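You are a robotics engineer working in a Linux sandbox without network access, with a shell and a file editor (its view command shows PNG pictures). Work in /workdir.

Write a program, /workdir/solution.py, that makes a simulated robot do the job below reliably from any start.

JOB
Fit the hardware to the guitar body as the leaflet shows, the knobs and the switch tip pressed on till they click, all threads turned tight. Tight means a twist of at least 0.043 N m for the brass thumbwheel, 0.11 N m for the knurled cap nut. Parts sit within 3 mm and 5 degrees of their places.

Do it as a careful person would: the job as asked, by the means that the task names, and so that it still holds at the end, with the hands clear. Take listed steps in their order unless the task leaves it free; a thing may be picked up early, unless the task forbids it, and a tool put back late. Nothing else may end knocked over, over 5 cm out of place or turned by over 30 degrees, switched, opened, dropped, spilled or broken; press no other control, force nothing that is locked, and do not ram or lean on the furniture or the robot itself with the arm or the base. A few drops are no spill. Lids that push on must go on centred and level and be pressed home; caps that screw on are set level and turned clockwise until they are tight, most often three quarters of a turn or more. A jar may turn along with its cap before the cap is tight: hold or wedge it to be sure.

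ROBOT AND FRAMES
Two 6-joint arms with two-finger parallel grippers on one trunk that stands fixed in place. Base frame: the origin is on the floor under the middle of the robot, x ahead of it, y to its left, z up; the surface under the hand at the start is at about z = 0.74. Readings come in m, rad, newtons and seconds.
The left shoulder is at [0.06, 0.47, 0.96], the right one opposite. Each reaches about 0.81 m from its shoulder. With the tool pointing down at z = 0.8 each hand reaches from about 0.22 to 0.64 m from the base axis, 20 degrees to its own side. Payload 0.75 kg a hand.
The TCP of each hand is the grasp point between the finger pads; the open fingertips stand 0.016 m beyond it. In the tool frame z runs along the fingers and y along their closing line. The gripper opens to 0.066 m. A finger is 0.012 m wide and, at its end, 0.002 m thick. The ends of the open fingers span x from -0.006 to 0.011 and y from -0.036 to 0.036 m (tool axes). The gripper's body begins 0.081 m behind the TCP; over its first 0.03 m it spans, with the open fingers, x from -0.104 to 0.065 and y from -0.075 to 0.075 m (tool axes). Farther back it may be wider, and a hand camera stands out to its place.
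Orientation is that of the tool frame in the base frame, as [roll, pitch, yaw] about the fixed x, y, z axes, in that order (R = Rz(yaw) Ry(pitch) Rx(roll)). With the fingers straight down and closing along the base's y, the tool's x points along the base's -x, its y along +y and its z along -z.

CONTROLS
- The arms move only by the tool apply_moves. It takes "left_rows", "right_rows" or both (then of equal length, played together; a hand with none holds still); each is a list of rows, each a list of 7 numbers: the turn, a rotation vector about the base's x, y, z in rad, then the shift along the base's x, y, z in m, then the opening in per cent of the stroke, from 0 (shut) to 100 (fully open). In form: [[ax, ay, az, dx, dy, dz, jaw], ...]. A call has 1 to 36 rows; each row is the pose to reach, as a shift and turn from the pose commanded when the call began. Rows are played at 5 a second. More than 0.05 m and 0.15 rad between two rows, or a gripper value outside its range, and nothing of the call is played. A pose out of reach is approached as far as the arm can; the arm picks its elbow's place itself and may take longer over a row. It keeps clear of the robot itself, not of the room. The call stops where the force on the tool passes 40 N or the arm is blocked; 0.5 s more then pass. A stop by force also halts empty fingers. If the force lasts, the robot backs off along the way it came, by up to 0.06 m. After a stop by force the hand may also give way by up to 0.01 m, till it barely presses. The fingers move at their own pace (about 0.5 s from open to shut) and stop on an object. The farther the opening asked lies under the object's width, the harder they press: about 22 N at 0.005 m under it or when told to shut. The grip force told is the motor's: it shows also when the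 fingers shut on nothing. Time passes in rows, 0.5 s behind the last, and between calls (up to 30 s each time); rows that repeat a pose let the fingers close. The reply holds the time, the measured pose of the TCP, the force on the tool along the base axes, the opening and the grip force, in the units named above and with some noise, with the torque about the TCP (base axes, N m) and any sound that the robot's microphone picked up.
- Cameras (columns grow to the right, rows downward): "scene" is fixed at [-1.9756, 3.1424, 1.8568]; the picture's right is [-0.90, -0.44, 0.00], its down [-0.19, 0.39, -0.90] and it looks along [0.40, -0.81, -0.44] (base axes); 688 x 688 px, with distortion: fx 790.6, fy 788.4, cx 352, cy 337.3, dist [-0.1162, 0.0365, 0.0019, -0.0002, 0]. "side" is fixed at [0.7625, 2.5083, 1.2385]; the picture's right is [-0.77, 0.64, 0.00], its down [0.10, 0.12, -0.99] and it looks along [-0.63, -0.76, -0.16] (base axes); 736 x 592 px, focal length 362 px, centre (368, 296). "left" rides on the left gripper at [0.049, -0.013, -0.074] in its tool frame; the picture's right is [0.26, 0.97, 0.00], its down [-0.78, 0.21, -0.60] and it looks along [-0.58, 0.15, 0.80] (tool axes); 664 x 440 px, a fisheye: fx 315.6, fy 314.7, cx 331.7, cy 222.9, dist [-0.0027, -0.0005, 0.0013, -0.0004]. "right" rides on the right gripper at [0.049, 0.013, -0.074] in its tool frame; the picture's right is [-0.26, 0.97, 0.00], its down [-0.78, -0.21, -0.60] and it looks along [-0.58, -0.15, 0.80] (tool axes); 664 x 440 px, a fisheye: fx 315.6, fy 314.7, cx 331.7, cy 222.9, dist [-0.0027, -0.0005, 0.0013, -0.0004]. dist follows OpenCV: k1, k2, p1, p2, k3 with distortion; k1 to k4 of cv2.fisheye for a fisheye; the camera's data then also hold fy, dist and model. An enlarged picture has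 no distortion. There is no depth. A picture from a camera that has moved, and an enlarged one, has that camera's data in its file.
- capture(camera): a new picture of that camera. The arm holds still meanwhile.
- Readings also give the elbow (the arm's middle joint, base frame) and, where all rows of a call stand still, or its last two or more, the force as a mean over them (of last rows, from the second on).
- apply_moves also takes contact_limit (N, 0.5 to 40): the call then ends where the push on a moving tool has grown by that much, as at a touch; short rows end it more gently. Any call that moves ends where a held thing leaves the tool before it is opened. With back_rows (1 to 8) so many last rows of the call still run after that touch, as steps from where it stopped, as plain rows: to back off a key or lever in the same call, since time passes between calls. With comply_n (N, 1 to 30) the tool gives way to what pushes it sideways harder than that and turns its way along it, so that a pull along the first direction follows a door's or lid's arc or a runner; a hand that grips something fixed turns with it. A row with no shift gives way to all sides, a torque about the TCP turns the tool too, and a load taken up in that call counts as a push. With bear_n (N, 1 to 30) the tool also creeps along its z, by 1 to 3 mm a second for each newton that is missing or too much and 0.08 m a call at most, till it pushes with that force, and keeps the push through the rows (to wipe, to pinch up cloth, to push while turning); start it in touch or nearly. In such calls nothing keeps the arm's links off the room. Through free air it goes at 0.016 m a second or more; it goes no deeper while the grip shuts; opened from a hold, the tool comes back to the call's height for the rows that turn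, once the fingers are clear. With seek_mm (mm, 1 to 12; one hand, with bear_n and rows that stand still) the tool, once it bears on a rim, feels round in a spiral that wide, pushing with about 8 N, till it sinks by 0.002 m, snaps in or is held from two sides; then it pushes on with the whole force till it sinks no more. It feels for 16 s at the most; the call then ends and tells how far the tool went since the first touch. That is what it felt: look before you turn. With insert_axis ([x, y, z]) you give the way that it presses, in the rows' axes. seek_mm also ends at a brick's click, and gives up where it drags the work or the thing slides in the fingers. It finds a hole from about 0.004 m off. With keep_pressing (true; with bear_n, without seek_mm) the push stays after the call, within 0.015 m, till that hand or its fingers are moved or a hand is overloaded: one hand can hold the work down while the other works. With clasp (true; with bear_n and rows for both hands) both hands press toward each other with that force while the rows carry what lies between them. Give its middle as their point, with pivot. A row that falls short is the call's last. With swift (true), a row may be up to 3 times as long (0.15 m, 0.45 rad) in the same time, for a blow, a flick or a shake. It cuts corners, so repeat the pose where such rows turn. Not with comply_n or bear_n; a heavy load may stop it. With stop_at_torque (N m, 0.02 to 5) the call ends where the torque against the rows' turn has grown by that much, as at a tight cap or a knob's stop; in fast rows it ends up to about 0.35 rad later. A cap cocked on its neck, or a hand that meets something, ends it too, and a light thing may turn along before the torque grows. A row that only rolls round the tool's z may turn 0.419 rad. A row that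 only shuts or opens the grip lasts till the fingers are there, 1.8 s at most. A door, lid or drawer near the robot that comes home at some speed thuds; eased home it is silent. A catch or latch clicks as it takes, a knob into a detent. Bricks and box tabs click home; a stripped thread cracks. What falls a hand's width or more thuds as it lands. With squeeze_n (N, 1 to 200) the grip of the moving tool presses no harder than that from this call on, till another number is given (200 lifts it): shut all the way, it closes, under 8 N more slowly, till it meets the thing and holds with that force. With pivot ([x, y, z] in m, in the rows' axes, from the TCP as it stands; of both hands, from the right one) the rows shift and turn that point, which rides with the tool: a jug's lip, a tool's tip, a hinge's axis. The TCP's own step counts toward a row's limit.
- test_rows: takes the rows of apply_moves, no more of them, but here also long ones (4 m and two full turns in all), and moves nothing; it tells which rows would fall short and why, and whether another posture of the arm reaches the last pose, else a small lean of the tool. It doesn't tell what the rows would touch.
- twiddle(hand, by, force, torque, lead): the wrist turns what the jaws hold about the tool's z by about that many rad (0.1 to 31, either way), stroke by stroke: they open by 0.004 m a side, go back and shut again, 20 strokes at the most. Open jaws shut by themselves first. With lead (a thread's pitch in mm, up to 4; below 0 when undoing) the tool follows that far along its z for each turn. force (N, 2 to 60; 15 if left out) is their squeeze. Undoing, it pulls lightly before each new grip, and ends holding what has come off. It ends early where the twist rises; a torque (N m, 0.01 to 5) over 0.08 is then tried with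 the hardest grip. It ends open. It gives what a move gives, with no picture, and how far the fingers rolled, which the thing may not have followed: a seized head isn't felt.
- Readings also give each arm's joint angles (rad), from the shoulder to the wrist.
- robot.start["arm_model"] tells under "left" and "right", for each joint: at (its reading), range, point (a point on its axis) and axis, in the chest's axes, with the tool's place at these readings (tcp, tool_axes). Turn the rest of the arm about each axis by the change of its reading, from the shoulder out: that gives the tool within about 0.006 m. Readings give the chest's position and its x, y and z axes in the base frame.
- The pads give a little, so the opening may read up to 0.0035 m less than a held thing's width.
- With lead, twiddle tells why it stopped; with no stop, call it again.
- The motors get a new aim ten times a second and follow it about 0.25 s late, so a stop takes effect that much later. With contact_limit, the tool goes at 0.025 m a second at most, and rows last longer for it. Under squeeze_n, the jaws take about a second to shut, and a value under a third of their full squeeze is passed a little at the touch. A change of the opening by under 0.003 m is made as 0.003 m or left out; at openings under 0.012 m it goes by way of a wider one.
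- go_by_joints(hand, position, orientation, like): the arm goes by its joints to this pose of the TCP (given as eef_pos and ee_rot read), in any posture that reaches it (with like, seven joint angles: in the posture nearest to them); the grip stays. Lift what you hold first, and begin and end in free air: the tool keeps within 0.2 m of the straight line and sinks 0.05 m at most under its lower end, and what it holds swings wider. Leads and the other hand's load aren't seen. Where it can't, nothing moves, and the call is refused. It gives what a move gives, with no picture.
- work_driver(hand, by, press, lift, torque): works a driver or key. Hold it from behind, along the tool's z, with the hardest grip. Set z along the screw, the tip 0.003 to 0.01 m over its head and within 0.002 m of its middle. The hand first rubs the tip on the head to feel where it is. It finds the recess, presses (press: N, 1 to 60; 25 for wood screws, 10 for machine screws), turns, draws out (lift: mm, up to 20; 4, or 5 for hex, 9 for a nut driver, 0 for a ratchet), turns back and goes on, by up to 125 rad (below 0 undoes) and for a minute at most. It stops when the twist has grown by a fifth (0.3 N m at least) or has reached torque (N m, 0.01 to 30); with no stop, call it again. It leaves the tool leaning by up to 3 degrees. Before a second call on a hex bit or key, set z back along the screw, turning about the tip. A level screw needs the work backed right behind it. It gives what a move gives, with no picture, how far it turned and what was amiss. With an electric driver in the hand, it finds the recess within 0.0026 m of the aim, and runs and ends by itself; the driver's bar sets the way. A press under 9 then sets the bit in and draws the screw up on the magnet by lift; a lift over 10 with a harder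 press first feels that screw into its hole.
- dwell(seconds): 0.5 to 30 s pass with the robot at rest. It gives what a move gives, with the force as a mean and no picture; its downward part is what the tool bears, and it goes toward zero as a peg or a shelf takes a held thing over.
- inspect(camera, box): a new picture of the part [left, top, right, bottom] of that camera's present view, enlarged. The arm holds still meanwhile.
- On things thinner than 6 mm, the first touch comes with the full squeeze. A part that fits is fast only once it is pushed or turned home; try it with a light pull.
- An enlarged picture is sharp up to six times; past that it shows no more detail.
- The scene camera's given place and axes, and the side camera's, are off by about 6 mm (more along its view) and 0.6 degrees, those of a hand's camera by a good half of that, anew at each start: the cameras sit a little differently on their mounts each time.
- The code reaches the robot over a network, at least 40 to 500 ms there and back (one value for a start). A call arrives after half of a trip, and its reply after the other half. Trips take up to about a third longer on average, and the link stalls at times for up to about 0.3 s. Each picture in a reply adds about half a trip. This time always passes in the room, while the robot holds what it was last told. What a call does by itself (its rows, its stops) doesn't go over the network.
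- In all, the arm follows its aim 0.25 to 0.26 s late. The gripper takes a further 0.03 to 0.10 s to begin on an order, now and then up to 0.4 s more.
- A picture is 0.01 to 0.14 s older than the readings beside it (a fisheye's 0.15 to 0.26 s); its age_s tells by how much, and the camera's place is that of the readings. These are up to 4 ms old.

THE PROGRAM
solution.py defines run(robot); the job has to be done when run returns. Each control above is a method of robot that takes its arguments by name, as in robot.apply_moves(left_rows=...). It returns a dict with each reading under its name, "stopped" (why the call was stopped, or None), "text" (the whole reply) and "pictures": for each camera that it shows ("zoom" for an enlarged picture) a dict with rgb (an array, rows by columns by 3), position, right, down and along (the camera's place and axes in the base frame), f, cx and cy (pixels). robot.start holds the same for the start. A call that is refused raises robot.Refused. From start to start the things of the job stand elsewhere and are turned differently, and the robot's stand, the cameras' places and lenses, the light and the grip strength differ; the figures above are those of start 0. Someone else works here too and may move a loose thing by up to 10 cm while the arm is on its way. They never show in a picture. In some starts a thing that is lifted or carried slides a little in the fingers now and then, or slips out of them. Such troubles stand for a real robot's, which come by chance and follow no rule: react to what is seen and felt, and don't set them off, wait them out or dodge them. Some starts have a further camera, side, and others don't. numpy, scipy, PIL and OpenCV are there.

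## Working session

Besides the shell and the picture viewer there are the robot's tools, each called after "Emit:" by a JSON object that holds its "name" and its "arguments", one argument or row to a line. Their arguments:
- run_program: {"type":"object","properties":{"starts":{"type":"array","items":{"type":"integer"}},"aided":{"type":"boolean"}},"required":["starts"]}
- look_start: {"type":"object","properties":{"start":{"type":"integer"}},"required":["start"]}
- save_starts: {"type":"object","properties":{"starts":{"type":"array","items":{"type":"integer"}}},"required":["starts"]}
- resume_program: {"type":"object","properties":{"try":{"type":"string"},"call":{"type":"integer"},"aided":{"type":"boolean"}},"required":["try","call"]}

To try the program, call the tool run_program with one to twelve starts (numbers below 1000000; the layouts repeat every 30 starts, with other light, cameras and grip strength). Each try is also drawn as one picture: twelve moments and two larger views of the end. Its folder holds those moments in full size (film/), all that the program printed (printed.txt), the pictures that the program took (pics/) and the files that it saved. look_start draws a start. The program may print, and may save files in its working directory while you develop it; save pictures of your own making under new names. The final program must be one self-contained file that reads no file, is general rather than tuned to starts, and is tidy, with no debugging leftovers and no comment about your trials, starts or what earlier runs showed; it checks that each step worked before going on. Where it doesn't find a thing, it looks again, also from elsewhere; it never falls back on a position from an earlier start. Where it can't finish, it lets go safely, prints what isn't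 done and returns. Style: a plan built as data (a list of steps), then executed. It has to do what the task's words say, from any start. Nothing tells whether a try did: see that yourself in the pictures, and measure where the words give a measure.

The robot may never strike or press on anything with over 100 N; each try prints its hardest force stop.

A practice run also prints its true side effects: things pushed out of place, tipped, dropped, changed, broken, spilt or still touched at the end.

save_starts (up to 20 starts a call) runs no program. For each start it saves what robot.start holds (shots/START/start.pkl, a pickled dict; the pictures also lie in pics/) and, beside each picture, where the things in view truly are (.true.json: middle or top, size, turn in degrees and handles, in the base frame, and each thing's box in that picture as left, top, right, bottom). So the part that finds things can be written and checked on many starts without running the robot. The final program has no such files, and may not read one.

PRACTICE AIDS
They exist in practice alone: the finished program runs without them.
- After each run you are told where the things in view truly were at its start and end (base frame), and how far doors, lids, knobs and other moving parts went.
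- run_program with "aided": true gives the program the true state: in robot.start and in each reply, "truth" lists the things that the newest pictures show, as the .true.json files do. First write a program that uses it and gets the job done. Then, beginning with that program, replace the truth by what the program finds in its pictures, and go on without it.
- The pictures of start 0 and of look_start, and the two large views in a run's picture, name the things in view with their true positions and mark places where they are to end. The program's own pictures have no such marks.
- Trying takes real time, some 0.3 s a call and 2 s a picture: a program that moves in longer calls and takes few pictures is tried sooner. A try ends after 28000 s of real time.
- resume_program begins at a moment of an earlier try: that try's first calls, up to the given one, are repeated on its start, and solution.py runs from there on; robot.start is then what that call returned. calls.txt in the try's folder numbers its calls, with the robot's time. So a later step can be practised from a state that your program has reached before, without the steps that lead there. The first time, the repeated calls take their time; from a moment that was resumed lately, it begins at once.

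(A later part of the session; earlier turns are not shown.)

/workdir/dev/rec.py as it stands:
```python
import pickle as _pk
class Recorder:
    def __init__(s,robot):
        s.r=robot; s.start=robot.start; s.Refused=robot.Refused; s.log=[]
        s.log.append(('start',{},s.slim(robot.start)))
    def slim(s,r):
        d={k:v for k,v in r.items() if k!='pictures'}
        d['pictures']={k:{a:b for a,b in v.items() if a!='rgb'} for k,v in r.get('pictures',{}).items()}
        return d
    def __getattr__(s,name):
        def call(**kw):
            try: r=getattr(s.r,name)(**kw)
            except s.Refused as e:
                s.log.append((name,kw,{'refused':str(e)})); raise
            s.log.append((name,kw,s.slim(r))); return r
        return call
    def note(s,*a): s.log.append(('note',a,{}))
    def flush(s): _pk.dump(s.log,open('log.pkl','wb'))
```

Emit:
{"name": "run_program", "arguments": {
  "starts": [11,14,15,16,18,19,22,23,25,27,28,9],
  "aided": true
}}

```text
start 11: the program ran to its end; ended at 1016 s after 615 calls; force stops 0; side effects: none; picture: runs/021_start11/film.png
truly, at the start (base frame, m): cream pickup middle [0.319, 0.24, 0.753], turned 152.0 degrees; black pickup middle [0.499, 0.277, 0.753], turned 120.0 degrees; bridge middle [0.534, 0.419, 0.747], turned -29.0 degrees; stop tailpiece middle [0.436, 0.433, 0.747], turned -120.0 degrees; brass thumbwheel middle [0.502, -0.28, 0.759], turned 101.0 degrees; brass thumbwheel middle [0.51, -0.324, 0.759], turned 101.0 degrees; knurled cap nut middle [0.597, -0.429, 0.747], turned 121.0 degrees; knurled cap nut middle [0.367, -0.09, 0.747], turned -38.0 degrees; control knob middle [0.399, -0.263, 0.748], turned -162.0 degrees; control knob middle [0.514,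 -0.451, 0.748], turned -136.0 degrees; switch tip middle [0.726, -0.268, 0.748], turned 4.0 degrees; peg board middle [0.54, -0.318, 0.75], turned -79.0 degrees; guitar body middle [0.568, -0.014, 0.773], turned -90.0 degrees
truly, at the end (base frame, m): cream pickup middle [0.434, 0.042, 0.781], turned -124.0 degrees; black pickup middle [0.388, -0.028, 0.781], turned -124.0 degrees; bridge middle [0.361, -0.067, 0.797], turned -124.0 degrees; stop tailpiece middle [0.335, -0.106, 0.794], turned -124.0 degrees; brass thumbwheel middle [0.392, -0.089, 0.787], turned 113.0 degrees; brass thumbwheel middle [0.33, -0.047, 0.787], turned 142.0 degrees; knurled cap nut middle [0.369, -0.129, 0.805], turned -41.0 degrees; knurled cap nut middle [0.301, -0.083, 0.805], turned 112.0 degrees; control knob middle [0.269, -0.011, 0.794], turned -118.0 degrees; control knob middle [0.243, -0.07, 0.794], turned -64.0 degrees; switch tip middle [0.321, 0.03, 0.804], turned 43.0 degrees; pole piece middle [0.225, 0.673, 0.758], turned 90.0 degrees; peg board middle [0.539, -0.318, 0.75], turned -79.0 degrees; pole piece middle [0.225, 0.701, 0.758], turned 90.0 degrees; wound coil middle [0.31, 0.705, 0.747], turned -86.0 degrees; pickup cover middle [0.4, 0.7, 0.752], turned -93.0 degrees
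cap nut onto the near stud: the cap nut sits badly in the fingers | left 0 | cpu 71 rss 240

start 14: the program ran to its end; ended at 1028 s after 662 calls; force stops 0; side effects: none; picture: runs/021_start14/film.png
truly, at the start (base frame, m): cream pickup middle [0.567, 0.406, 0.753], turned 138.0 degrees; black pickup middle [0.551, 0.278, 0.753], turned -167.0 degrees; bridge middle [0.423, 0.271, 0.747], turned 4.0 degrees; stop tailpiece middle [0.63, 0.261, 0.747], turned 172.0 degrees; brass thumbwheel middle [0.468, -0.311, 0.759], turned 100.0 degrees; brass thumbwheel middle [0.476, -0.355, 0.759], turned 100.0 degrees; knurled cap nut middle [0.379, -0.047, 0.747], turned -164.0 degrees; knurled cap nut middle [0.397, -0.417, 0.747], turned -40.0 degrees; control knob middle [0.388, -0.117, 0.748], turned 30.0 degrees; control knob middle [0.401, -0.371, 0.748], turned 104.0 degrees; switch tip middle [0.509, -0.262, 0.748], turned 112.0 degrees; guitar body middle [0.568, -0.014, 0.773], turned -90.0 degrees; peg board middle [0.506, -0.35, 0.75], turned -80.0 degrees
truly, at the end (base frame, m): cream pickup middle [0.429, 0.048, 0.781], turned 54.0 degrees; black pickup middle [0.378, -0.019, 0.781], turned -126.0 degrees; bridge middle [0.35, -0.058, 0.797], turned 54.0 degrees; stop tailpiece middle [0.323, -0.095, 0.794], turned -127.0 degrees; brass thumbwheel middle [0.38, -0.08, 0.787], turned 145.0 degrees; brass thumbwheel middle [0.32, -0.036, 0.787], turned 124.0 degrees; knurled cap nut middle [0.29, -0.071, 0.805], turned -14.0 degrees; knurled cap nut middle [0.356, -0.119, 0.805], turned 143.0 degrees; control knob middle [0.232, -0.056, 0.794], turned 66.0 degrees; control knob middle [0.261, 0.003, 0.794], turned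 159.0 degrees; switch tip middle [0.314, 0.041, 0.804], turned 75.0 degrees; peg board middle [0.505, -0.35, 0.75], turned -80.0 degrees; pole piece middle [0.225, 0.673, 0.758], turned 90.0 degrees; pole piece middle [0.225, 0.701, 0.758], turned 90.0 degrees; wound coil middle [0.31, 0.705, 0.747], turned -86.0 degrees; drilled block middle [0.225, 0.715, 0.747], turned -90.0 degrees
 | left 0 | cpu 71 rss 242

start 15: the program ran to its end; ended at 991 s after 638 calls; force stops 0; side effects: none; picture: runs/021_start15/film.png
truly, at the start (base frame, m): cream pickup middle [0.346, 0.413, 0.753], turned 13.0 degrees; black pickup middle [0.642, 0.339, 0.753], turned 58.0 degrees; bridge middle [0.721, 0.251, 0.747], turned -109.0 degrees; stop tailpiece middle [0.443, 0.35, 0.747], turned 123.0 degrees; brass thumbwheel middle [0.496, -0.277, 0.759], turned 99.0 degrees; brass thumbwheel middle [0.503, -0.321, 0.759], turned 99.0 degrees; knurled cap nut middle [0.67, -0.319, 0.747], turned 2.0 degrees; knurled cap nut middle [0.369, -0.383, 0.747], turned -5.0 degrees; control knob middle [0.413, -0.259, 0.748], turned -73.0 degrees; control knob middle [0.638, -0.45, 0.748], turned -91.0 degrees; switch tip middle [0.363, -0.27, 0.748], turned -121.0 degrees; guitar body middle [0.568, -0.014, 0.773], turned -90.0 degrees; peg board middle [0.533, -0.317, 0.75], turned -81.0 degrees
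truly, at the end (base frame, m): cream pickup middle [0.432, 0.038, 0.781], turned 56.0 degrees; black pickup middle [0.385, -0.032, 0.781], turned 56.0 degrees; bridge middle [0.359, -0.072, 0.797], turned -124.0 degrees; stop tailpiece middle [0.333, -0.11, 0.794], turned 56.0 degrees; brass thumbwheel middle [0.389, -0.092, 0.787], turned 159.0 degrees; brass thumbwheel middle [0.328, -0.051, 0.787], turned 147.0 degrees; knurled cap nut middle [0.367, -0.133, 0.805], turned 177.0 degrees; knurled cap nut middle [0.299, -0.087, 0.805], turned -177.0 degrees; control knob middle [0.267, -0.015, 0.794], turned -16.0 degrees; control knob middle [0.241, -0.075, 0.794], turned -18.0 degrees; switch tip middle [0.318, 0.025, 0.805], turned -79.0 degrees; pole piece middle [0.225, 0.673, 0.758], turned 90.0 degrees; peg board middle [0.531, -0.317, 0.75], turned -80.0 degrees; pole piece middle [0.225, 0.701, 0.758], turned 90.0 degrees; wound coil middle [0.31, 0.705, 0.747], turned -86.0 degrees; pickup cover middle [0.4, 0.7, 0.752], turned -93.0 degrees
black pickup into the bridge cavity: the black pickup slipped out of the fingers | left 0 | cpu 73 rss 238

start 16: the program ran to its end; ended at 1095 s after 694 calls; force stops 0; side effects: none; picture: runs/021_start16/film.png
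truly, at the start (base frame, m): cream pickup middle [0.399, 0.306, 0.753], turned -10.0 degrees; black pickup middle [0.352, -0.029, 0.753], turned -170.0 degrees; bridge middle [0.473, 0.441, 0.747], turned 161.0 degrees; stop tailpiece middle [0.706, 0.306, 0.747], turned -128.0 degrees; brass thumbwheel middle [0.46, -0.291, 0.759], turned 88.0 degrees; brass thumbwheel middle [0.459, -0.336, 0.759], turned 88.0 degrees; knurled cap nut middle [0.647, -0.245, 0.747], turned 110.0 degrees; knurled cap nut middle [0.629, -0.398, 0.747], turned 148.0 degrees; control knob middle [0.625, -0.247, 0.748], turned -88.0 degrees; control knob middle [0.452, -0.471, 0.748], turned -16.0 degrees; guitar body middle [0.568, -0.014, 0.773], turned -90.0 degrees; peg board middle [0.489, -0.337, 0.75], turned -92.0 degrees
truly, at the end (base frame, m): cream pickup middle [0.441, 0.037, 0.781], turned 58.0 degrees; black pickup middle [0.395, -0.035, 0.781], turned -122.0 degrees; bridge middle [0.37, -0.075, 0.797], turned -122.0 degrees; stop tailpiece middle [0.345, -0.114, 0.794], turned -122.0 degrees; brass thumbwheel middle [0.401, -0.095, 0.787], turned 41.0 degrees; brass thumbwheel middle [0.338, -0.055, 0.787], turned 75.0 degrees; knurled cap nut middle [0.38, -0.136, 0.805], turned -63.0 degrees; knurled cap nut middle [0.31, -0.092, 0.805], turned -26.0 degrees; control knob middle [0.276, -0.021, 0.794], turned -73.0 degrees; control knob middle [0.252, -0.081, 0.794], turned 42.0 degrees; switch tip middle [0.326, 0.021, 0.804], turned 41.0 degrees; peg board middle [0.489, -0.337, 0.75], turned -91.0 degrees; pole piece middle [0.225, 0.673, 0.758], turned 90.0 degrees; pole piece middle [0.225, 0.701, 0.758], turned 90.0 degrees; wound coil middle [0.31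, 0.705, 0.747], turned -86.0 degrees; pickup cover middle [0.4, 0.7, 0.752], turned -93.0 degrees
 | left 0 | cpu 87 rss 236

start 18: the program ran to its end; ended at 1395 s after 808 calls; force stops 0; side effects: none; picture: runs/021_start18/film.png
truly, at the start (base frame, m): cream pickup middle [0.461, 0.202, 0.753], turned -97.0 degrees; black pickup middle [0.524, 0.373, 0.753], turned -9.0 degrees; bridge middle [0.454, 0.28, 0.747], turned -98.0 degrees; stop tailpiece middle [0.683, 0.215, 0.747], turned -81.0 degrees; brass thumbwheel middle [0.486, -0.375, 0.759], turned 92.0 degrees; brass thumbwheel middle [0.488, -0.42, 0.759], turned 92.0 degrees; knurled cap nut middle [0.607, -0.375, 0.747], turned -173.0 degrees; knurled cap nut middle [0.364, -0.356, 0.747], turned 43.0 degrees; control knob middle [0.646, -0.427, 0.748], turned -95.0 degrees; control knob middle [0.747, -0.408, 0.748], turned -135.0 degrees; switch tip middle [0.67, -0.298, 0.748], turned 130.0 degrees; guitar body middle [0.568, -0.064, 0.773], turned -90.0 degrees; peg board middle [0.518, -0.419, 0.75], turned -88.0 degrees
truly, at the end (base frame, m): cream pickup middle [0.439, 0.035, 0.781], turned -129.0 degrees; black pickup middle [0.386, -0.03, 0.781], turned -129.0 degrees; bridge middle [0.355, -0.067, 0.797], turned -130.0 degrees; stop tailpiece middle [0.326, -0.103, 0.794], turned -130.0 degrees; brass thumbwheel middle [0.384, -0.091, 0.787], turned 129.0 degrees; brass thumbwheel middle [0.327, -0.044, 0.787], turned -166.0 degrees; knurled cap nut middle [0.358, -0.129, 0.805], turned 2.0 degrees; knurled cap nut middle [0.294, -0.077, 0.805], turned -127.0 degrees; control knob middle [0.269, -0.002, 0.794], turned -27.0 degrees; control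 knob middle [0.238, -0.059, 0.794], turned -71.0 degrees; switch tip middle [0.324, 0.033, 0.804], turned 152.0 degrees; pole piece middle [0.225, 0.623, 0.758], turned 90.0 degrees; pole piece middle [0.225, 0.651, 0.758], turned 90.0 degrees; peg board middle [0.518, -0.419, 0.75], turned -88.0 degrees; wound coil middle [0.31, 0.655, 0.747], turned -86.0 degrees; drilled block middle [0.225, 0.665, 0.747], turned -90.0 degrees
cream pickup into the neck cavity: the cream pickup slipped out of the fingers; switch tip onto the lever: the switch tip is not home | left 0 | cpu 115 rss 245

start 19: the program ran to its end; ended at 937 s after 610 calls; force stops 0; side effects: none; picture: runs/021_start19/film.png
truly, at the start (base frame, m): cream pickup middle [0.636, 0.387, 0.753], turned 38.0 degrees; black pickup middle [0.464, 0.281, 0.753], turned 22.0 degrees; bridge middle [0.3, 0.244, 0.747], turned -54.0 degrees; stop tailpiece middle [0.497, 0.414, 0.747], turned -59.0 degrees; brass thumbwheel middle [0.493, -0.271, 0.759], turned 74.0 degrees; brass thumbwheel middle [0.481, -0.314, 0.759], turned 74.0 degrees; knurled cap nut middle [0.585, -0.461, 0.747], turned 157.0 degrees; knurled cap nut middle [0.466, -0.438, 0.747], turned -30.0 degrees; control knob middle [0.386, -0.213, 0.748], turned -12.0 degrees; control knob middle [0.627, -0.338, 0.748], turned -14.0 degrees; switch tip middle [0.518, -0.481, 0.748], turned -73.0 degrees; peg board middle [0.51, -0.323, 0.75], turned -106.0 degrees; guitar body middle [0.568, -0.014, 0.773], turned -90.0 degrees
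truly, at the end (base frame, m): cream pickup middle [0.433, 0.042, 0.781], turned 57.0 degrees; black pickup middle [0.387, -0.029, 0.781], turned -123.0 degrees; bridge middle [0.361, -0.068, 0.797], turned -124.0 degrees; stop tailpiece middle [0.335, -0.107, 0.794], turned -123.0 degrees; brass thumbwheel middle [0.391, -0.089, 0.787], turned 32.0 degrees; brass thumbwheel middle [0.329, -0.048, 0.787], turned 53.0 degrees; knurled cap nut middle [0.369, -0.129, 0.805], turned -11.0 degrees; knurled cap nut middle [0.301, -0.085, 0.805], turned 174.0 degrees; control knob middle [0.268, -0.013, 0.794], turned 8.0 degrees; control knob middle [0.243, -0.073, 0.794], turned 42.0 degrees; switch tip middle [0.318, 0.028, 0.804], turned -17.0 degrees; peg board middle [0.51, -0.323, 0.75], turned -106.0 degrees; pole piece middle [0.225, 0.673, 0.758], turned 90.0 degrees; pole piece middle [0.225, 0.701, 0.758], turned 90.0 degrees; wound coil middle [0.31, 0.705, 0.747], turned -86.0 degrees; pickup cover middle [0.4, 0.7, 0.752], turned -93.0 degrees
 | left 0 | cpu 70 rss 246

start 22: the program ran to its end; ended at 1259 s after 749 calls; force stops 0; side effects: none; picture: runs/021_start22/film.png
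truly, at the start (base frame, m): cream pickup middle [0.424, 0.337, 0.753], turned -63.0 degrees; black pickup middle [0.554, 0.419, 0.753], turned 88.0 degrees; bridge middle [0.55, 0.221, 0.747], turned 77.0 degrees; stop tailpiece middle [0.658, 0.343, 0.747], turned 22.0 degrees; brass thumbwheel middle [0.396, -0.295, 0.759], turned 103.0 degrees; brass thumbwheel middle [0.406, -0.339, 0.759], turned 103.0 degrees; knurled cap nut middle [0.389, -0.179, 0.747], turned -112.0 degrees; knurled cap nut middle [0.668, -0.302, 0.747], turned 117.0 degrees; control knob middle [0.741, -0.298, 0.748], turned -8.0 degrees; control knob middle [0.578, -0.366, 0.748], turned -105.0 degrees; switch tip middle [0.466, -0.449, 0.748], turned -92.0 degrees; peg board middle [0.435, -0.332, 0.75], turned -77.0 degrees; guitar body middle [0.568, -0.014, 0.773], turned -90.0 degrees
truly, at the end (base frame, m): cream pickup middle [0.442, 0.057, 0.781], turned -129.0 degrees; black pickup middle [0.389, -0.008, 0.781], turned 51.0 degrees; bridge middle [0.359, -0.045, 0.797], turned 51.0 degrees; stop tailpiece middle [0.331, -0.081, 0.794], turned 51.0 degrees; brass thumbwheel middle [0.388, -0.069, 0.787], turned 68.0 degrees; brass thumbwheel middle [0.331, -0.022, 0.787], turned 139.0 degrees; knurled cap nut middle [0.299, -0.055, 0.805], turned 46.0 degrees; knurled cap nut middle [0.362, -0.107, 0.805], turned -63.0 degrees; control knob middle [0.242, -0.038, 0.794], turned 62.0 degrees; control knob middle [0.273, 0.02, 0.794], turned -69.0 degrees; switch tip middle [0.328, 0.055, 0.805], turned -24.0 degrees; peg board middle [0.434, -0.333, 0.75], turned -77.0 degrees; pole piece middle [0.225, 0.673, 0.758], turned 90.0 degrees; pole piece middle [0.225, 0.701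, 0.758], turned 90.0 degrees; wound coil middle [0.31, 0.705, 0.747], turned -86.0 degrees; pickup cover middle [0.4, 0.7, 0.752], turned -93.0 degrees
 | left 0 | cpu 80 rss 241

start 23: the program ran to its end; ended at 1117 s after 690 calls; force stops 0; side effects: none; picture: runs/021_start23/film.png
truly, at the start (base frame, m): cream pickup middle [0.353, 0.25, 0.753], turned 107.0 degrees; black pickup middle [0.467, 0.28, 0.753], turned -43.0 degrees; bridge middle [0.643, 0.443, 0.747], turned 100.0 degrees; stop tailpiece middle [0.578, 0.261, 0.747], turned -6.0 degrees; brass thumbwheel middle [0.455, -0.3, 0.759], turned 90.0 degrees; brass thumbwheel middle [0.455, -0.345, 0.759], turned 90.0 degrees; knurled cap nut middle [0.483, -0.25, 0.747], turned -94.0 degrees; control knob middle [0.625, -0.355, 0.748], turned 14.0 degrees; control knob middle [0.644, -0.296, 0.748], turned 82.0 degrees; switch tip middle [0.636, -0.234, 0.748], turned 137.0 degrees; guitar body middle [0.568, -0.014, 0.773], turned -90.0 degrees; peg board middle [0.485, -0.345, 0.75], turned -90.0 degrees
truly, at the end (base frame, m): cream pickup middle [0.436, 0.043, 0.781], turned 56.0 degrees; black pickup middle [0.39, -0.028, 0.781], turned 56.0 degrees; bridge middle [0.362, -0.067, 0.797], turned 56.0 degrees; stop tailpiece middle [0.336, -0.105, 0.794], turned 56.0 degrees; brass thumbwheel middle [0.393, -0.088, 0.787], turned 111.0 degrees; brass thumbwheel middle [0.332, -0.047, 0.787], turned 75.0 degrees; knurled cap nut middle [0.303, -0.083, 0.805], turned 71.0 degrees; knurled cap nut middle [0.371, -0.128, 0.805], turned -10.0 degrees; control knob middle [0.271, -0.01, 0.794], turned 70.0 degrees; control knob middle [0.245, -0.07, 0.794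], turned 146.0 degrees; switch tip middle [0.322, 0.03, 0.804], turned 115.0 degrees; peg board middle [0.484, -0.345, 0.75], turned -89.0 degrees; pole piece middle [0.225, 0.673, 0.758], turned 90.0 degrees; pole piece middle [0.225, 0.701, 0.758], turned 90.0 degrees; wound coil middle [0.31, 0.705, 0.747], turned -86.0 degrees; pickup cover middle [0.4, 0.7, 0.752], turned -93.0 degrees
 | left 0 | cpu 109 rss 240

start 25: the program ran to its end; ended at 2511 s after 1228 calls; force stops 0; side effects: none; picture: runs/021_start25/film.png
truly, at the start (base frame, m): cream pickup middle [0.572, 0.256, 0.753], turned 19.0 degrees; black pickup middle [0.291, 0.347, 0.753], turned 2.0 degrees; bridge middle [0.464, 0.285, 0.747], turned -107.0 degrees; stop tailpiece middle [0.319, 0.132, 0.747], turned -54.0 degrees; brass thumbwheel middle [0.461, -0.279, 0.759], turned 102.0 degrees; brass thumbwheel middle [0.47, -0.323, 0.759], turned 102.0 degrees; knurled cap nut middle [0.661, -0.422, 0.747], turned -73.0 degrees; knurled cap nut middle [0.388, -0.138, 0.747], turned 53.0 degrees; control knob middle [0.623, -0.309, 0.748], turned -7.0 degrees; control knob middle [0.679, -0.465, 0.748], turned -160.0 degrees; switch tip middle [0.419, -0.368, 0.748], turned -5.0 degrees; guitar body middle [0.568, -0.014, 0.773], turned -90.0 degrees; peg board middle [0.499, -0.317, 0.75], turned -78.0 degrees
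truly, at the end (base frame, m): cream pickup middle [0.432, 0.04, 0.781], turned 54.0 degrees; black pickup middle [0.383, -0.028, 0.781], turned -126.0 degrees; bridge middle [0.355, -0.067, 0.797], turned -126.0 degrees; stop tailpiece middle [0.327, -0.104, 0.794], turned -126.0 degrees; brass thumbwheel middle [0.385, -0.089, 0.787], turned 125.0 degrees; brass thumbwheel middle [0.325, -0.045, 0.787], turned 67.0 degrees; knurled cap nut middle [0.361, -0.129, 0.805], turned -93.0 degrees; knurled cap nut middle [0.294, -0.08, 0.805], turned -149.0 degrees; control knob middle [0.265, -0.007, 0.794], turned 48.0 degrees; control knob middle [0.237, -0.065, 0.794], turned -99.0 degrees; switch tip middle [0.318, 0.032, 0.81], turned 67.0 degrees; peg board middle [0.499, -0.317, 0.75], turned -78.0 degrees; wound coil middle [0.31, 0.705, 0.747], turned -86.0 degrees; pickup cover middle [0.4, 0.7, 0.752], turned -93.0 degrees; drilled block middle [0.225, 0.715, 0.747], turned -90.0 degrees; guitar body middle [0.391, -0.013, 0.773], turned -126.0 degrees
switch tip onto the lever: the switch tip is not home; switch tip onto the lever: no switch tip can be found; switch tip onto the lever: no switch tip can be found; switch tip onto the lever: no switch tip can be found | left 1 | cpu 356 rss 240

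start 27: the program ran to its end; ended at 1368 s after 714 calls; force stops 0; side effects: none; picture: runs/021_start27/film.png
truly, at the start (base frame, m): cream pickup middle [0.627, 0.314, 0.753], turned -168.0 degrees; black pickup middle [0.515, 0.426, 0.753], turned -15.0 degrees; bridge middle [0.601, 0.444, 0.747], turned -126.0 degrees; stop tailpiece middle [0.352, 0.126, 0.747], turned -44.0 degrees; brass thumbwheel middle [0.404, -0.321, 0.759], turned 89.0 degrees; brass thumbwheel middle [0.403, -0.366, 0.759], turned 89.0 degrees; knurled cap nut middle [0.362, -0.4, 0.747], turned -6.0 degrees; knurled cap nut middle [0.362, -0.076, 0.747], turned 20.0 degrees; control knob middle [0.532, -0.42, 0.748], turned 20.0 degrees; control knob middle [0.363, -0.26, 0.748], turned -93.0 degrees; switch tip middle [0.568, -0.399, 0.748], turned 166.0 degrees; peg board middle [0.433, -0.366, 0.75], turned -91.0 degrees; guitar body middle [0.568, -0.014, 0.773], turned -90.0 degrees
truly, at the end (base frame, m): cream pickup middle [0.427, 0.041, 0.781], turned -125.0 degrees; black pickup middle [0.379, -0.028, 0.781], turned -125.0 degrees; bridge middle [0.352, -0.068, 0.797], turned -125.0 degrees; stop tailpiece middle [0.326, -0.106, 0.794], turned 55.0 degrees; brass thumbwheel middle [0.382, -0.089, 0.787], turned -7.0 degrees; brass thumbwheel middle [0.322, -0.046, 0.787], turned 133.0 degrees; knurled cap nut middle [0.292, -0.082, 0.805], turned -167.0 degrees; knurled cap nut middle [0.359, -0.129, 0.805], turned 95.0 degrees; control knob middle [0.234, -0.068, 0.794], turned 87.0 degrees; control knob middle [0.261, -0.009, 0.794], turned -63.0 degrees; switch tip middle [0.313, 0.03, 0.804], turned -157.0 degrees; peg board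 middle [0.432, -0.367, 0.75], turned -90.0 degrees; pole piece middle [0.225, 0.673, 0.758], turned 90.0 degrees; pole piece middle [0.225, 0.701, 0.758], turned 90.0 degrees; wound coil middle [0.31, 0.705, 0.747], turned -86.0 degrees; pickup cover middle [0.4, 0.7, 0.752], turned -93.0 degrees
bring the guitar body within reach: the cap nut slipped out of the fingers | left 0 | cpu 103 rss 240

start 28: the program ran to its end; ended at 1187 s after 635 calls; force stops 0; side effects: none; picture: runs/021_start28/film.png
truly, at the start (base frame, m): cream pickup middle [0.405, 0.454, 0.753], turned -78.0 degrees; black pickup middle [0.33, 0.074, 0.753], turned 177.0 degrees; bridge middle [0.656, 0.34, 0.747], turned 21.0 degrees; stop tailpiece middle [0.512, 0.241, 0.747], turned -91.0 degrees; brass thumbwheel middle [0.447, -0.268, 0.759], turned 80.0 degrees; brass thumbwheel middle [0.439, -0.313, 0.759], turned 80.0 degrees; knurled cap nut middle [0.391, -0.351, 0.747], turned 95.0 degrees; knurled cap nut middle [0.583, -0.405, 0.747], turned -1.0 degrees; control knob middle [0.367, -0.35, 0.748], turned 122.0 degrees; control knob middle [0.655, -0.336, 0.748], turned 55.0 degrees; peg board middle [0.469, -0.318, 0.75], turned -100.0 degrees; guitar body middle [0.568, -0.014, 0.773], turned -90.0 degrees
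truly, at the end (base frame, m): cream pickup middle [0.428, 0.049, 0.781], turned -126.0 degrees; black pickup middle [0.379, -0.019, 0.781], turned 54.0 degrees; bridge middle [0.351, -0.059, 0.797], turned 54.0 degrees; stop tailpiece middle [0.324, -0.096, 0.794], turned -127.0 degrees; brass thumbwheel middle [0.381, -0.08, 0.787], turned 100.0 degrees; brass thumbwheel middle [0.321, -0.037, 0.787], turned 119.0 degrees; knurled cap nut middle [0.291, -0.071, 0.805], turned -67.0 degrees; knurled cap nut middle [0.357, -0.12, 0.805], turned -175.0 degrees; control knob middle [0.261, 0.002, 0.794], turned 169.0 degrees; control knob middle [0.233, -0.057, 0.794], turned 112.0 degrees; switch tip middle [0.314, 0.04, 0.804], turned 28.0 degrees; peg board middle [0.468, -0.318, 0.75], turned -99.0 degrees; pole piece middle [0.225, 0.673, 0.758], turned 90.0 degrees; pole piece middle [0.225, 0.701, 0.758], turned 90.0 degrees; wound coil middle [0.31, 0.705, 0.747], turned -86.0 degrees; drilled block middle [0.225, 0.715, 0.747], turned -90.0 degrees
 | left 0 | cpu 76 rss 239

start 9: the program ran to its end; ended at 981 s after 636 calls; force stops 0; side effects: none; picture: runs/021_start9/film.png
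truly, at the start (base frame, m): cream pickup middle [0.559, 0.275, 0.753], turned -138.0 degrees; black pickup middle [0.552, 0.414, 0.753], turned -14.0 degrees; bridge middle [0.458, 0.269, 0.747], turned -73.0 degrees; stop tailpiece middle [0.676, 0.412, 0.747], turned -72.0 degrees; brass thumbwheel middle [0.44, -0.296, 0.759], turned 87.0 degrees; brass thumbwheel middle [0.438, -0.341, 0.759], turned 87.0 degrees; knurled cap nut middle [0.585, -0.327, 0.747], turned 133.0 degrees; knurled cap nut middle [0.635, -0.46, 0.747], turned 128.0 degrees; control knob middle [0.635, -0.412, 0.748], turned 151.0 degrees; control knob middle [0.595, -0.267, 0.748], turned 25.0 degrees; switch tip middle [0.376, -0.253, 0.748], turned -114.0 degrees; peg board middle [0.468, -0.343, 0.75], turned -93.0 degrees; guitar body middle [0.568, -0.014, 0.773], turned -90.0 degrees
truly, at the end (base frame, m): cream pickup middle [0.44, 0.043, 0.781], turned -123.0 degrees; black pickup middle [0.395, -0.028, 0.781], turned 57.0 degrees; bridge middle [0.368, -0.068, 0.797], turned -123.0 degrees; stop tailpiece middle [0.344, -0.107, 0.794], turned -123.0 degrees; brass thumbwheel middle [0.4, -0.089, 0.787], turned 44.0 degrees; brass thumbwheel middle [0.338, -0.048, 0.787], turned 129.0 degrees; knurled cap nut middle [0.309, -0.085, 0.805], turned -38.0 degrees; knurled cap nut middle [0.378, -0.129, 0.805], turned -39.0 degrees; control knob middle [0.251, -0.073, 0.794], turned -155.0 degrees; control knob middle [0.276, -0.013, 0.794], turned 71.0 degrees; switch tip middle [0.327, 0.028, 0.805], turned -124.0 degrees; peg board middle [0.467, -0.343, 0.75], turned -93.0 degrees; pole piece middle [0.225, 0.673, 0.758], turned 90.0 degrees; pole piece middle [0.225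, 0.701, 0.758], turned 90.0 degrees; wound coil middle [0.31, 0.705, 0.747], turned -86.0 degrees; pickup cover middle [0.4, 0.7, 0.752], turned -93.0 degrees
 | left 0 | cpu 67 rss 244
```

```bash
cd /workdir && ls && wc -l src/*.py && cat mk.sh lg.sh && cat src/85_steps.py
```

```text
__pycache__
ba0.pkl
ba0.py
ba1.pkl
ba1.py
calls.py
cmds.pkl
dev
fing.pkl
fing.py
fing2.py
fing3.py
layouts.pkl
lg.sh
mk.sh
mont.py
outl.py
pics
pics1.pkl
pics2.pkl
runs
scenes.pkl
seats.pkl
shots
solution.py
src
start0
summ.py
summ2.py
t1.pkl
t1.py
t10.py
t11.py
t12.py
t13.py
t14.py
t15.py
t16.py
t17.py
t18.py
t19.py
t2.py
t20.py
t21.py
t22.py
t23.py
t24.py
t25.py
t26.py
t27.py
t28.py
t29.py
t3.py
t30.py
t31.py
t32.py
t33.py
t34.py
t35.py
t36.py
t37.py
t38.py
t39.py
t4.py
t40.py
t41.py
t42.py
t43.py
t44.py
t45.py
t46.py
t47.py
t48.py
t49.py
t5.py
t6.py
t7.py
t8.py
t9.py
top.npy
   114 src/00_head.py
   268 src/10_picture.py
    63 src/20_hand.py
   113 src/30_guitar.py
   140 src/35_parts.py
    31 src/36_colour.py
    99 src/37_recognise.py
    50 src/40_kin.py
   263 src/50_arm.py
   112 src/55_chart.py
   105 src/60_world.py
    87 src/65_scene.py
   167 src/70_grasp.py
   266 src/80_job.py
   356 src/85_steps.py
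    97 src/90_plan.py
  2331 total
#!/bin/sh
# ./mk.sh final | ./mk.sh [steps list] [state file]
cd /workdir
if [ "$1" = final ]; then cat src/*.py > solution.py; else
cat src/*.py dev/rec.py dev/full.py > solution.py
echo "STEPS=[$1]; RESUME='$2'.split()" >> solution.py; fi
python3 -m py_compile solution.py
#!/bin/sh
# lg.sh run from to  (call numbers)
awk -v a=$2 -v b=$3 '{n=substr($2,2)+0; if($2~/^#/ && n>=a && n<=b) print; else if($2!~/^#/) print}' /workdir/runs/$1/out.txt | grep -v -e 'grip [0-9][0-9] ' -e 'look_in_hand>' -e 'line_up>' -e 'fetch>' -e 'pick True' -e 'roll to -2.80' | sed 's/ T \[[^]]*\] w [0-9.]*  $//; s/stopped in row.*torque grew.*/TQ/; s/^ *[0-9.]* #/#/; s/  */ /g; s/; the commanded pose.*//' | cut -c1-${4:-220}
# ---------------------------------------------------------------- the steps

WORK_PLACE = np.array([0.335, -0.045])
HANDLE = PINS["near post"]
SWING_AREA = 0.015


def get_ready(bench, step):
    """Calibrate the cameras and the arms, and chart the table."""
    for arm in bench.arms.values():
        arm.jump(pose((0.27, -0.38 * arm.mirror, 0.98), DOWN))
        arm.grip(STROKE, 2)
        picture = arm.look()
        arm.cloth, picture.blockers = cloth_tone(picture), []
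        arm.mount = calibrate_mount(picture, arm.mount, STROKE)[0]
    bench.use("right")
    bench.search_guitar()
    bench.study_guitar()
    bench.use("left")
    bench.study_guitar()
    pictures = bench.survey()
    bench.use("right")
    bench.scene.update(pictures + bench.survey(), complete=True)


def towed_through(guitar):
    """The cells that the guitar sweeps when it is towed by its handle to the work place."""
    swept = np.zeros(GRID_X.shape, bool)
    handle, yaw = carry(guitar, HANDLE.place)[:2], yaw_of(guitar)
    way = (WORK_PLACE - handle) / 12
    for _ in range(13):
        frame = flat_pose(*handle, 0, yaw) @ pose(-HANDLE.place)
        swept |= footprint(placed(BODY_OUTLINE, frame), 25 * MM)
        lever = handle - frame[:2, 3]
        handle, yaw = handle + way, yaw + (lever[0] * way[1] - lever[1] * way[0]) / SWING_AREA
    return swept


def clear_the_way(bench, step):
    """Move the loose parts out of the guitar's way."""
    bench.kept_clear = towed_through(bench.tracker.guitar)
    for _ in range(10):
        guesses = [part for part in bench.scene.loose if bench.kept_clear[cells_of(part.solid)].any()]
        if not guesses:
            return
        guess = min(guesses, key=lambda part: part.kind.side != bench.arm.side)
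        part = bench.examine(guess, None)
        if part is None:
            bench.look_about(guess.middle)
        else:
            bench.restage(part)
    raise Trouble("the way for the guitar body can't be cleared")


def bring_guitar_near(bench, step):
    """Tow the guitar by a bridge post to where a hand can stand upright over each of its threads."""
    for _ in range(4):
        bench.use("right")
        bench.study_guitar(GUITAR_VIEWS[1:2])
        if norm(carry(bench.tracker.guitar, HANDLE.place)[:2] - WORK_PLACE) < 15 * MM:
            bench.kept_clear[:] = False
            return
        clear_the_way(bench, step)
        arm = bench.use("right")

        def grasp(guitar):
            post = carry(guitar, HANDLE.place + Z * 3.5 * MM)
            way = WORK_PLACE - post[:2]
            azimuth = arm.bearing(post) + wrap(2 * (np.arctan2(way[0], -way[1]) - arm.bearing(post))) / 2
            return arm.fingertips_at(post, azimuth)

        arm.jaw = 24 * MM
        arm.travel(arm.drawn_in(raised(grasp(bench.tracker.guitar), 35 * MM)))
        guitar = bench.glance_at_guitar()
        if guitar is None:
            continue
        tool = grasp(guitar)
        arm.settle(tool, 1.5 * MM, 1 * MM)
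        arm.grip(0)
        goal = pose(np.r_[WORK_PLACE - carry(guitar, HANDLE.place)[:2], 0]) @ tool
        lead = np.zeros(3)
        for _ in range(4):
            miss = arm.move(pose(lead) @ goal, 8 * MM)[:3] - lead
            if norm(miss[:2]) < 6 * MM or arm.width < 2 * MM or arm.reply["stopped"]:
                break
            lead = np.clip(lead + miss * (1, 1, 0.5), -40 * MM, 40 * MM)
        bench.let_go(20 * MM)
        bench.search_guitar()
    raise Trouble("the guitar body can't be brought within reach")


def fetch(bench, step):
    """Get the step's part into the hand that fits it, held so that it can be put in its place."""
    arm = bench.arms[step.kind.side]

    def fitting_grasp(part):
        propped = part.kind is not WHEEL and len(bench.scene.floors_at(part)) > 1 and part.middle[2] > (
            TABLE_Z + part.kind.middle[2] + 5 * MM) and part.kind.round
        if part.tilt > 10 * DEG or propped:
            return None
        room = Room(bench.scene.heights(part))
        for grasp in islice(room.grasps(arm, part, bench.failed_grasps, lambda grasp: (
                abs(grasp.lean) <= step.lean and grasp.offset < 10 * MM and abs(grasp.askew(part)) < DEG)), 20):
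            grasp.pad_x = PAD_X if step.lean else 1 * MM
            held = grasp.held(part, grasp.tool(part))
            if next(room.spins(arm, held, bench.tracker.guitar @ step.seat), None) is not None:
                return grasp
        return None

    for _ in range(8):
        part = bench.find(step.kind, fitting_grasp)
        grasp = fitting_grasp(part)
        if grasp is None:
            bench.restage(part)
        elif bench.use(arm.side) and bench.pick(part, grasp):
            return
    raise Trouble(f"the {step.kind.name} can't be picked up")


def line_up(bench, step):
    """Hold the part over its place. Returns the tool pose for each depth of the part's foot in it."""
    arm = bench.arm
    room = Room(bench.scene.heights())
    spin = next(room.spins(arm, arm.held, bench.tracker.guitar @ step.seat), None)
    if spin is None:
        raise Trouble(f"the {step.kind.name} sits badly in the fingers")

    def tool_at(guitar, depth):
        entry = raised(step.seat, step.entry - step.seat[2, 3] - depth)
        tool = guitar @ entry @ flat_pose(0, 0, 0, spin) @ inverse(arm.held.frame)
        if step.lean:
            return tool
        foot = carry(tool, arm.held.frame[:3, 3])
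        tool = pose(rotation=turn_onto(tool[:3, 2], -guitar[:3, 2]) @ tool[:3, :3])
        return pose(foot - carry(tool, arm.held.frame[:3, 3])) @ tool

    for height in (18 * MM, 70 * MM):
        arm.travel(arm.drawn_in(tool_at(bench.tracker.guitar, -height)))
        bench.look_in_hand()
        guitar = bench.glance_at_guitar()
        if guitar is not None:
            return lambda depth: tool_at(guitar, depth)
    raise Trouble("the guitar body is not where it was")


def depth_in(arm, tool_at):
    """How far the held part's foot is below the mouth of its place."""
    foot = arm.held.frame[:3, 3]
    return (carry(tool_at(0), foot) - carry(arm.tool, foot))[2]


def rub(arm, tool, radii):
    """Circle round a pose that lies beyond what the held part touches, once for each radius."""
    middle = carry(tool, arm.held.frame[:3, 3])
    angles = np.arange(1, 8 * len(radii) + 1) * np.pi / 4
    twist = 0 if arm.held.kind.round else 0.35 * np.sin(angles * 0.375) / arm.held.kind.half_length
    arm.follow([flat_pose(*(middle + radius * circle(0, 1, [angle])[0]), yaw * radius) @ pose(-middle) @ tool
                for radius, angle, yaw in zip(np.repeat(radii, 8), angles, twist + 0 * angles)], keen=0.001)


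def is_in(arm, tool_at, step):
    """Whether the held part is past the mouth of its place."""
    return depth_in(arm, tool_at) > min(0.5 * PROBE, 0.4 * step.depth)


def let_down(arm, tool_at, depth):
    """Lower a part that is past the mouth of its place, wiggling it where it binds."""
    for beyond in np.array([1.5, 3.5, 6]) * MM:
        arm.move(tool_at(depth + beyond), 3 * MM)
        if depth_in(arm, tool_at) > depth - 2.5 * MM:
            return True
        rub(arm, tool_at(depth + beyond), [1 * MM])
    arm.move(tool_at(depth + 3.5 * MM), 3 * MM)
    return depth_in(arm, tool_at) > 0.55 * depth


def insert(bench, step):
    """Feel the held part into the mouth of its place and let it down as far as it goes without force."""
    arm = bench.arm
    for attempt in range(5):
        tool_at = line_up(bench, step)
        arm.settle(tool_at(-3.5 * MM), 0.5 * MM, 1.5 * MM)
        arm.move(tool_at(PROBE), 2.5 * MM)
        for radii in np.array([(1, 1.5), (2, 2.5), (3, 3.5), (4, 4.5)])[:4 if attempt else 3] * MM:
            if not is_in(arm, tool_at, step):
                rub(arm, tool_at(PROBE), radii)
        if is_in(arm, tool_at, step) and let_down(arm, tool_at, step.depth):
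            return tool_at
        arm.move(tool_at(-10 * MM), 5 * MM)
    raise Trouble(f"the {step.kind.name} won't go into its place")


def seen_at_seat(bench, step):
    """How high over its place the step's part is seen from where the hand is; infinite if it is not."""
    arm = bench.arm
    guitar = bench.glance_at_guitar(Part(step.kind, bench.tracker.guitar @ step.seat))
    seat = (bench.tracker.guitar if guitar is None else guitar) @ step.seat
    picture = arm.look(Part(step.kind, seat).surroundings(8 * MM))
    shown = step.kind.top() if step.seat[2, 3] < 0 else step.kind
    sight = flat_pose(0, 0, 0, np.arctan2(*(seat - arm.camera)[1::-1, 3]))
    doubt = (np.array([0.03, 0.8, 3]) * MM, 0.5 * DEG)
    part = max((refined(picture, Part(shown, raised(seat, lift * MM)), doubt, sight)
                for lift in (0, 2.5, 5, 7.5)), key=lambda part: part.merit)
    off = (inverse(seat) @ part.frame)[:3, 3]
    upright = angle_between(part.frame[:3, 2], seat[:3, 2]) < 4 * DEG
    return off[2] if part.merit > 0.5 and norm(off[:2]) < 2 * MM and upright else np.inf


def height_at_seat(bench, step):
    """How high over its place the step's part sits. If it seems not to be home, look from aside, too."""
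    arm = bench.arm
    arm.grip(STROKE, 2)
    height = seen_at_seat(bench, step)
    part = Part(step.kind, bench.tracker.guitar @ step.seat)
    for tool in bench.from_aside(part, arm.bearing(part.middle), LEANS[LEANS > 20 * DEG]):
        if height > HOME:
            arm.travel(bench.hover(tool))
            height = min(height, seen_at_seat(bench, step))
    return height


def sign_off(bench, step, home):
    """Count a part as fitted if it is home; otherwise it is loose again."""
    part = Part(step.kind, bench.tracker.guitar @ step.seat)
    bench.scene.loose = [other for other in bench.scene.loose if norm(other.middle - part.middle) > 15 * MM]
    if not home:
        bench.scene.loose.append(part)
        raise Trouble(f"the {step.kind.name} is not home")
    bench.tracker.fitted.append(Part(step.kind, step.seat))


def push_till_click(arm, tool):
    """Press down beyond a pose, harder and harder, until a click is heard. Then ease off."""
    arm.heard = ""
    for beyond in (8, 15, 21, 26, 31):
        sunk = arm.move(raised(tool, -beyond * MM), 6 * MM)[2] + beyond * MM
        if arm.clicked or sunk > 5 * MM or arm.force[2] > 30 or arm.reply["stopped"]:
            break
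    arm.grip(arm.jaw, 2)
    return arm.clicked


def press_from_above(bench, step, height):
    """Press with shut fingers on a part that sits at a height over its place. Tells if it is home then."""
    arm = bench.arm
    top = carry(bench.tracker.guitar @ step.seat, Z * (step.kind.height + step.kind.crest))
    tool = arm.fingertips_at(top, arm.bearing(top))
    arm.travel(arm.drawn_in(raised(tool, HOVER)))
    arm.grip(0)
    arm.settle(raised(tool, 4 * MM + max(0, height)), 0.6 * MM)
    clicked = push_till_click(arm, tool)
    arm.move(arm.drawn_in(raised(tool, HOVER)))
    return clicked or height_at_seat(bench, step) < HOME


def set_in(bench, step):
    """Lower a part onto its pins or into its cavity."""
    fetch(bench, step)
    insert(bench, step)
    bench.let_go()
    height = height_at_seat(bench, step)
    sign_off(bench, step, height < HOME or height < np.inf and press_from_above(bench, step, height))


def press_on(bench, step):
    """Put a part on its shaft and press it until it clicks."""
    clicked = False
    with suppress(Stuck):
        fetch(bench, step)
        arm = bench.arm
        arm.heard = ""
        tool_at = insert(bench, step)
        clicked = arm.clicked or push_till_click(arm, tool_at(step.entry - step.seat[2, 3]))
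        if not clicked:
            bench.look_in_hand()
            if not is_in(arm, tool_at, step):
                raise Trouble(f"the {step.kind.name} missed its shaft")
        bench.let_go()
    if not clicked:
        height = height_at_seat(bench, step)
        clicked = height < np.inf and press_from_above(bench, step, height)
    sign_off(bench, step, clicked)


def roll(arm, joints, angle, pace, **options):
    """Turn only the wrist, to an angle, with the other joints aimed at the given readings."""
    angles = np.linspace(arm.joints[5], angle, int(abs(angle - arm.joints[5]) / pace) + 2)[1:]
    arm.play([arm.aim(np.r_[joints[:5], value], 0) for value in angles], **options)


def start_thread(bench, step):
    """Set the held part on a thread's end and give it a first turn, until a light pull shows it is on."""
    arm = bench.arm
    for _ in range(5):
        tool_at = line_up(bench, step)
        roll(arm, arm.joints, -WRIST_SWING, 0.4)
        foot = carry(tool_at(0), arm.held.frame[:3, 3])
        start = pose(rotation=turn_onto(arm.tool[:3, 2], tool_at(0)[:3, 2]) @ arm.tool[:3, :3])
        start = pose(foot - carry(start, arm.held.frame[:3, 3])) @ start
        arm.settle(raised(start, 3.5 * MM), 0.5 * MM, 1.5 * MM)
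        arm.move(raised(start, -PROBE), 2.5 * MM)
        rub(arm, raised(start, -PROBE), np.array([1.0, 1.5]) * MM)
        centred = pose((*foot[:2], start[2, 3] - PROBE), start)
        roll(arm, arm.joints_for(centred, arm.joints), WRIST_SWING, 0.25)
        if arm.holds_fast():
            return
        arm.move(raised(arm.tool, 10 * MM))
    raise Trouble(f"the {step.kind.name} won't take on its thread")


def turn_tight(bench, step):
    """Turn a part on its thread, stroke by stroke, until it twice resists with the step's torque."""
    arm = bench.use(step.kind.side)
    opening = 2 * step.kind.half_width + 11 * MM
    axis = carry(bench.tracker.guitar, np.r_[step.seat[:2, 3], step.fingertips + FINGER_TIP])
    arm.travel(raised(leaning(axis, 0, arm.bearing(axis)), HOVER))
    guitar = bench.glance_at_guitar()
    if guitar is not None:
        axis = carry(guitar, np.r_[step.seat[:2, 3], step.fingertips + FINGER_TIP])
    arm.jaw = opening
    arm.move(leaning(axis, 0, arm.bearing(axis)), 10 * MM)
    stops = 0
    for _ in range(12):
        start = 0.0 if stops else -WRIST_SWING
        roll(arm, arm.joints_for(leaning(axis, 0, arm.bearing(axis))), start, 0.4)
        tool = pose(axis, turn_onto(arm.tool[:3, 2], -Z) @ arm.tool[:3, :3])
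        arm.settle(tool, 1.2 * MM, 1 * MM, tries=4)
        joints = arm.joints_for(tool, arm.joints)
        arm.jaw = 0
        arm.play([arm.aim(joints, 0)] * 3)
        gripped = arm.width > opening - 16 * MM
        if gripped:
            roll(arm, joints, WRIST_SWING, 0.05 if stops else 0.2, stop_at_torque=step.torque)
        stops = stops + 1 if "torque" in (arm.reply["stopped"] or "") else 0
        tight = stops > 1 and arm.joints[5] - start < 0.6
        arm.grip(opening, 2)
        if tight or not gripped:
            break
    arm.move(raised(arm.tool, HOVER), 10 * MM)
    return tight


def screw_on(bench, step):
    """Put a part on its thread and turn it tight."""
    with suppress(Stuck):
        fetch(bench, step)
        (insert if step.depth > PROBE else start_thread)(bench, step)
        bench.let_go()
    for _ in range(3):
        tight = turn_tight(bench, step)
        height = height_at_seat(bench, step)
        if height == np.inf or tight and height < HOME:
            break
    sign_off(bench, step, tight and height < HOME)
```

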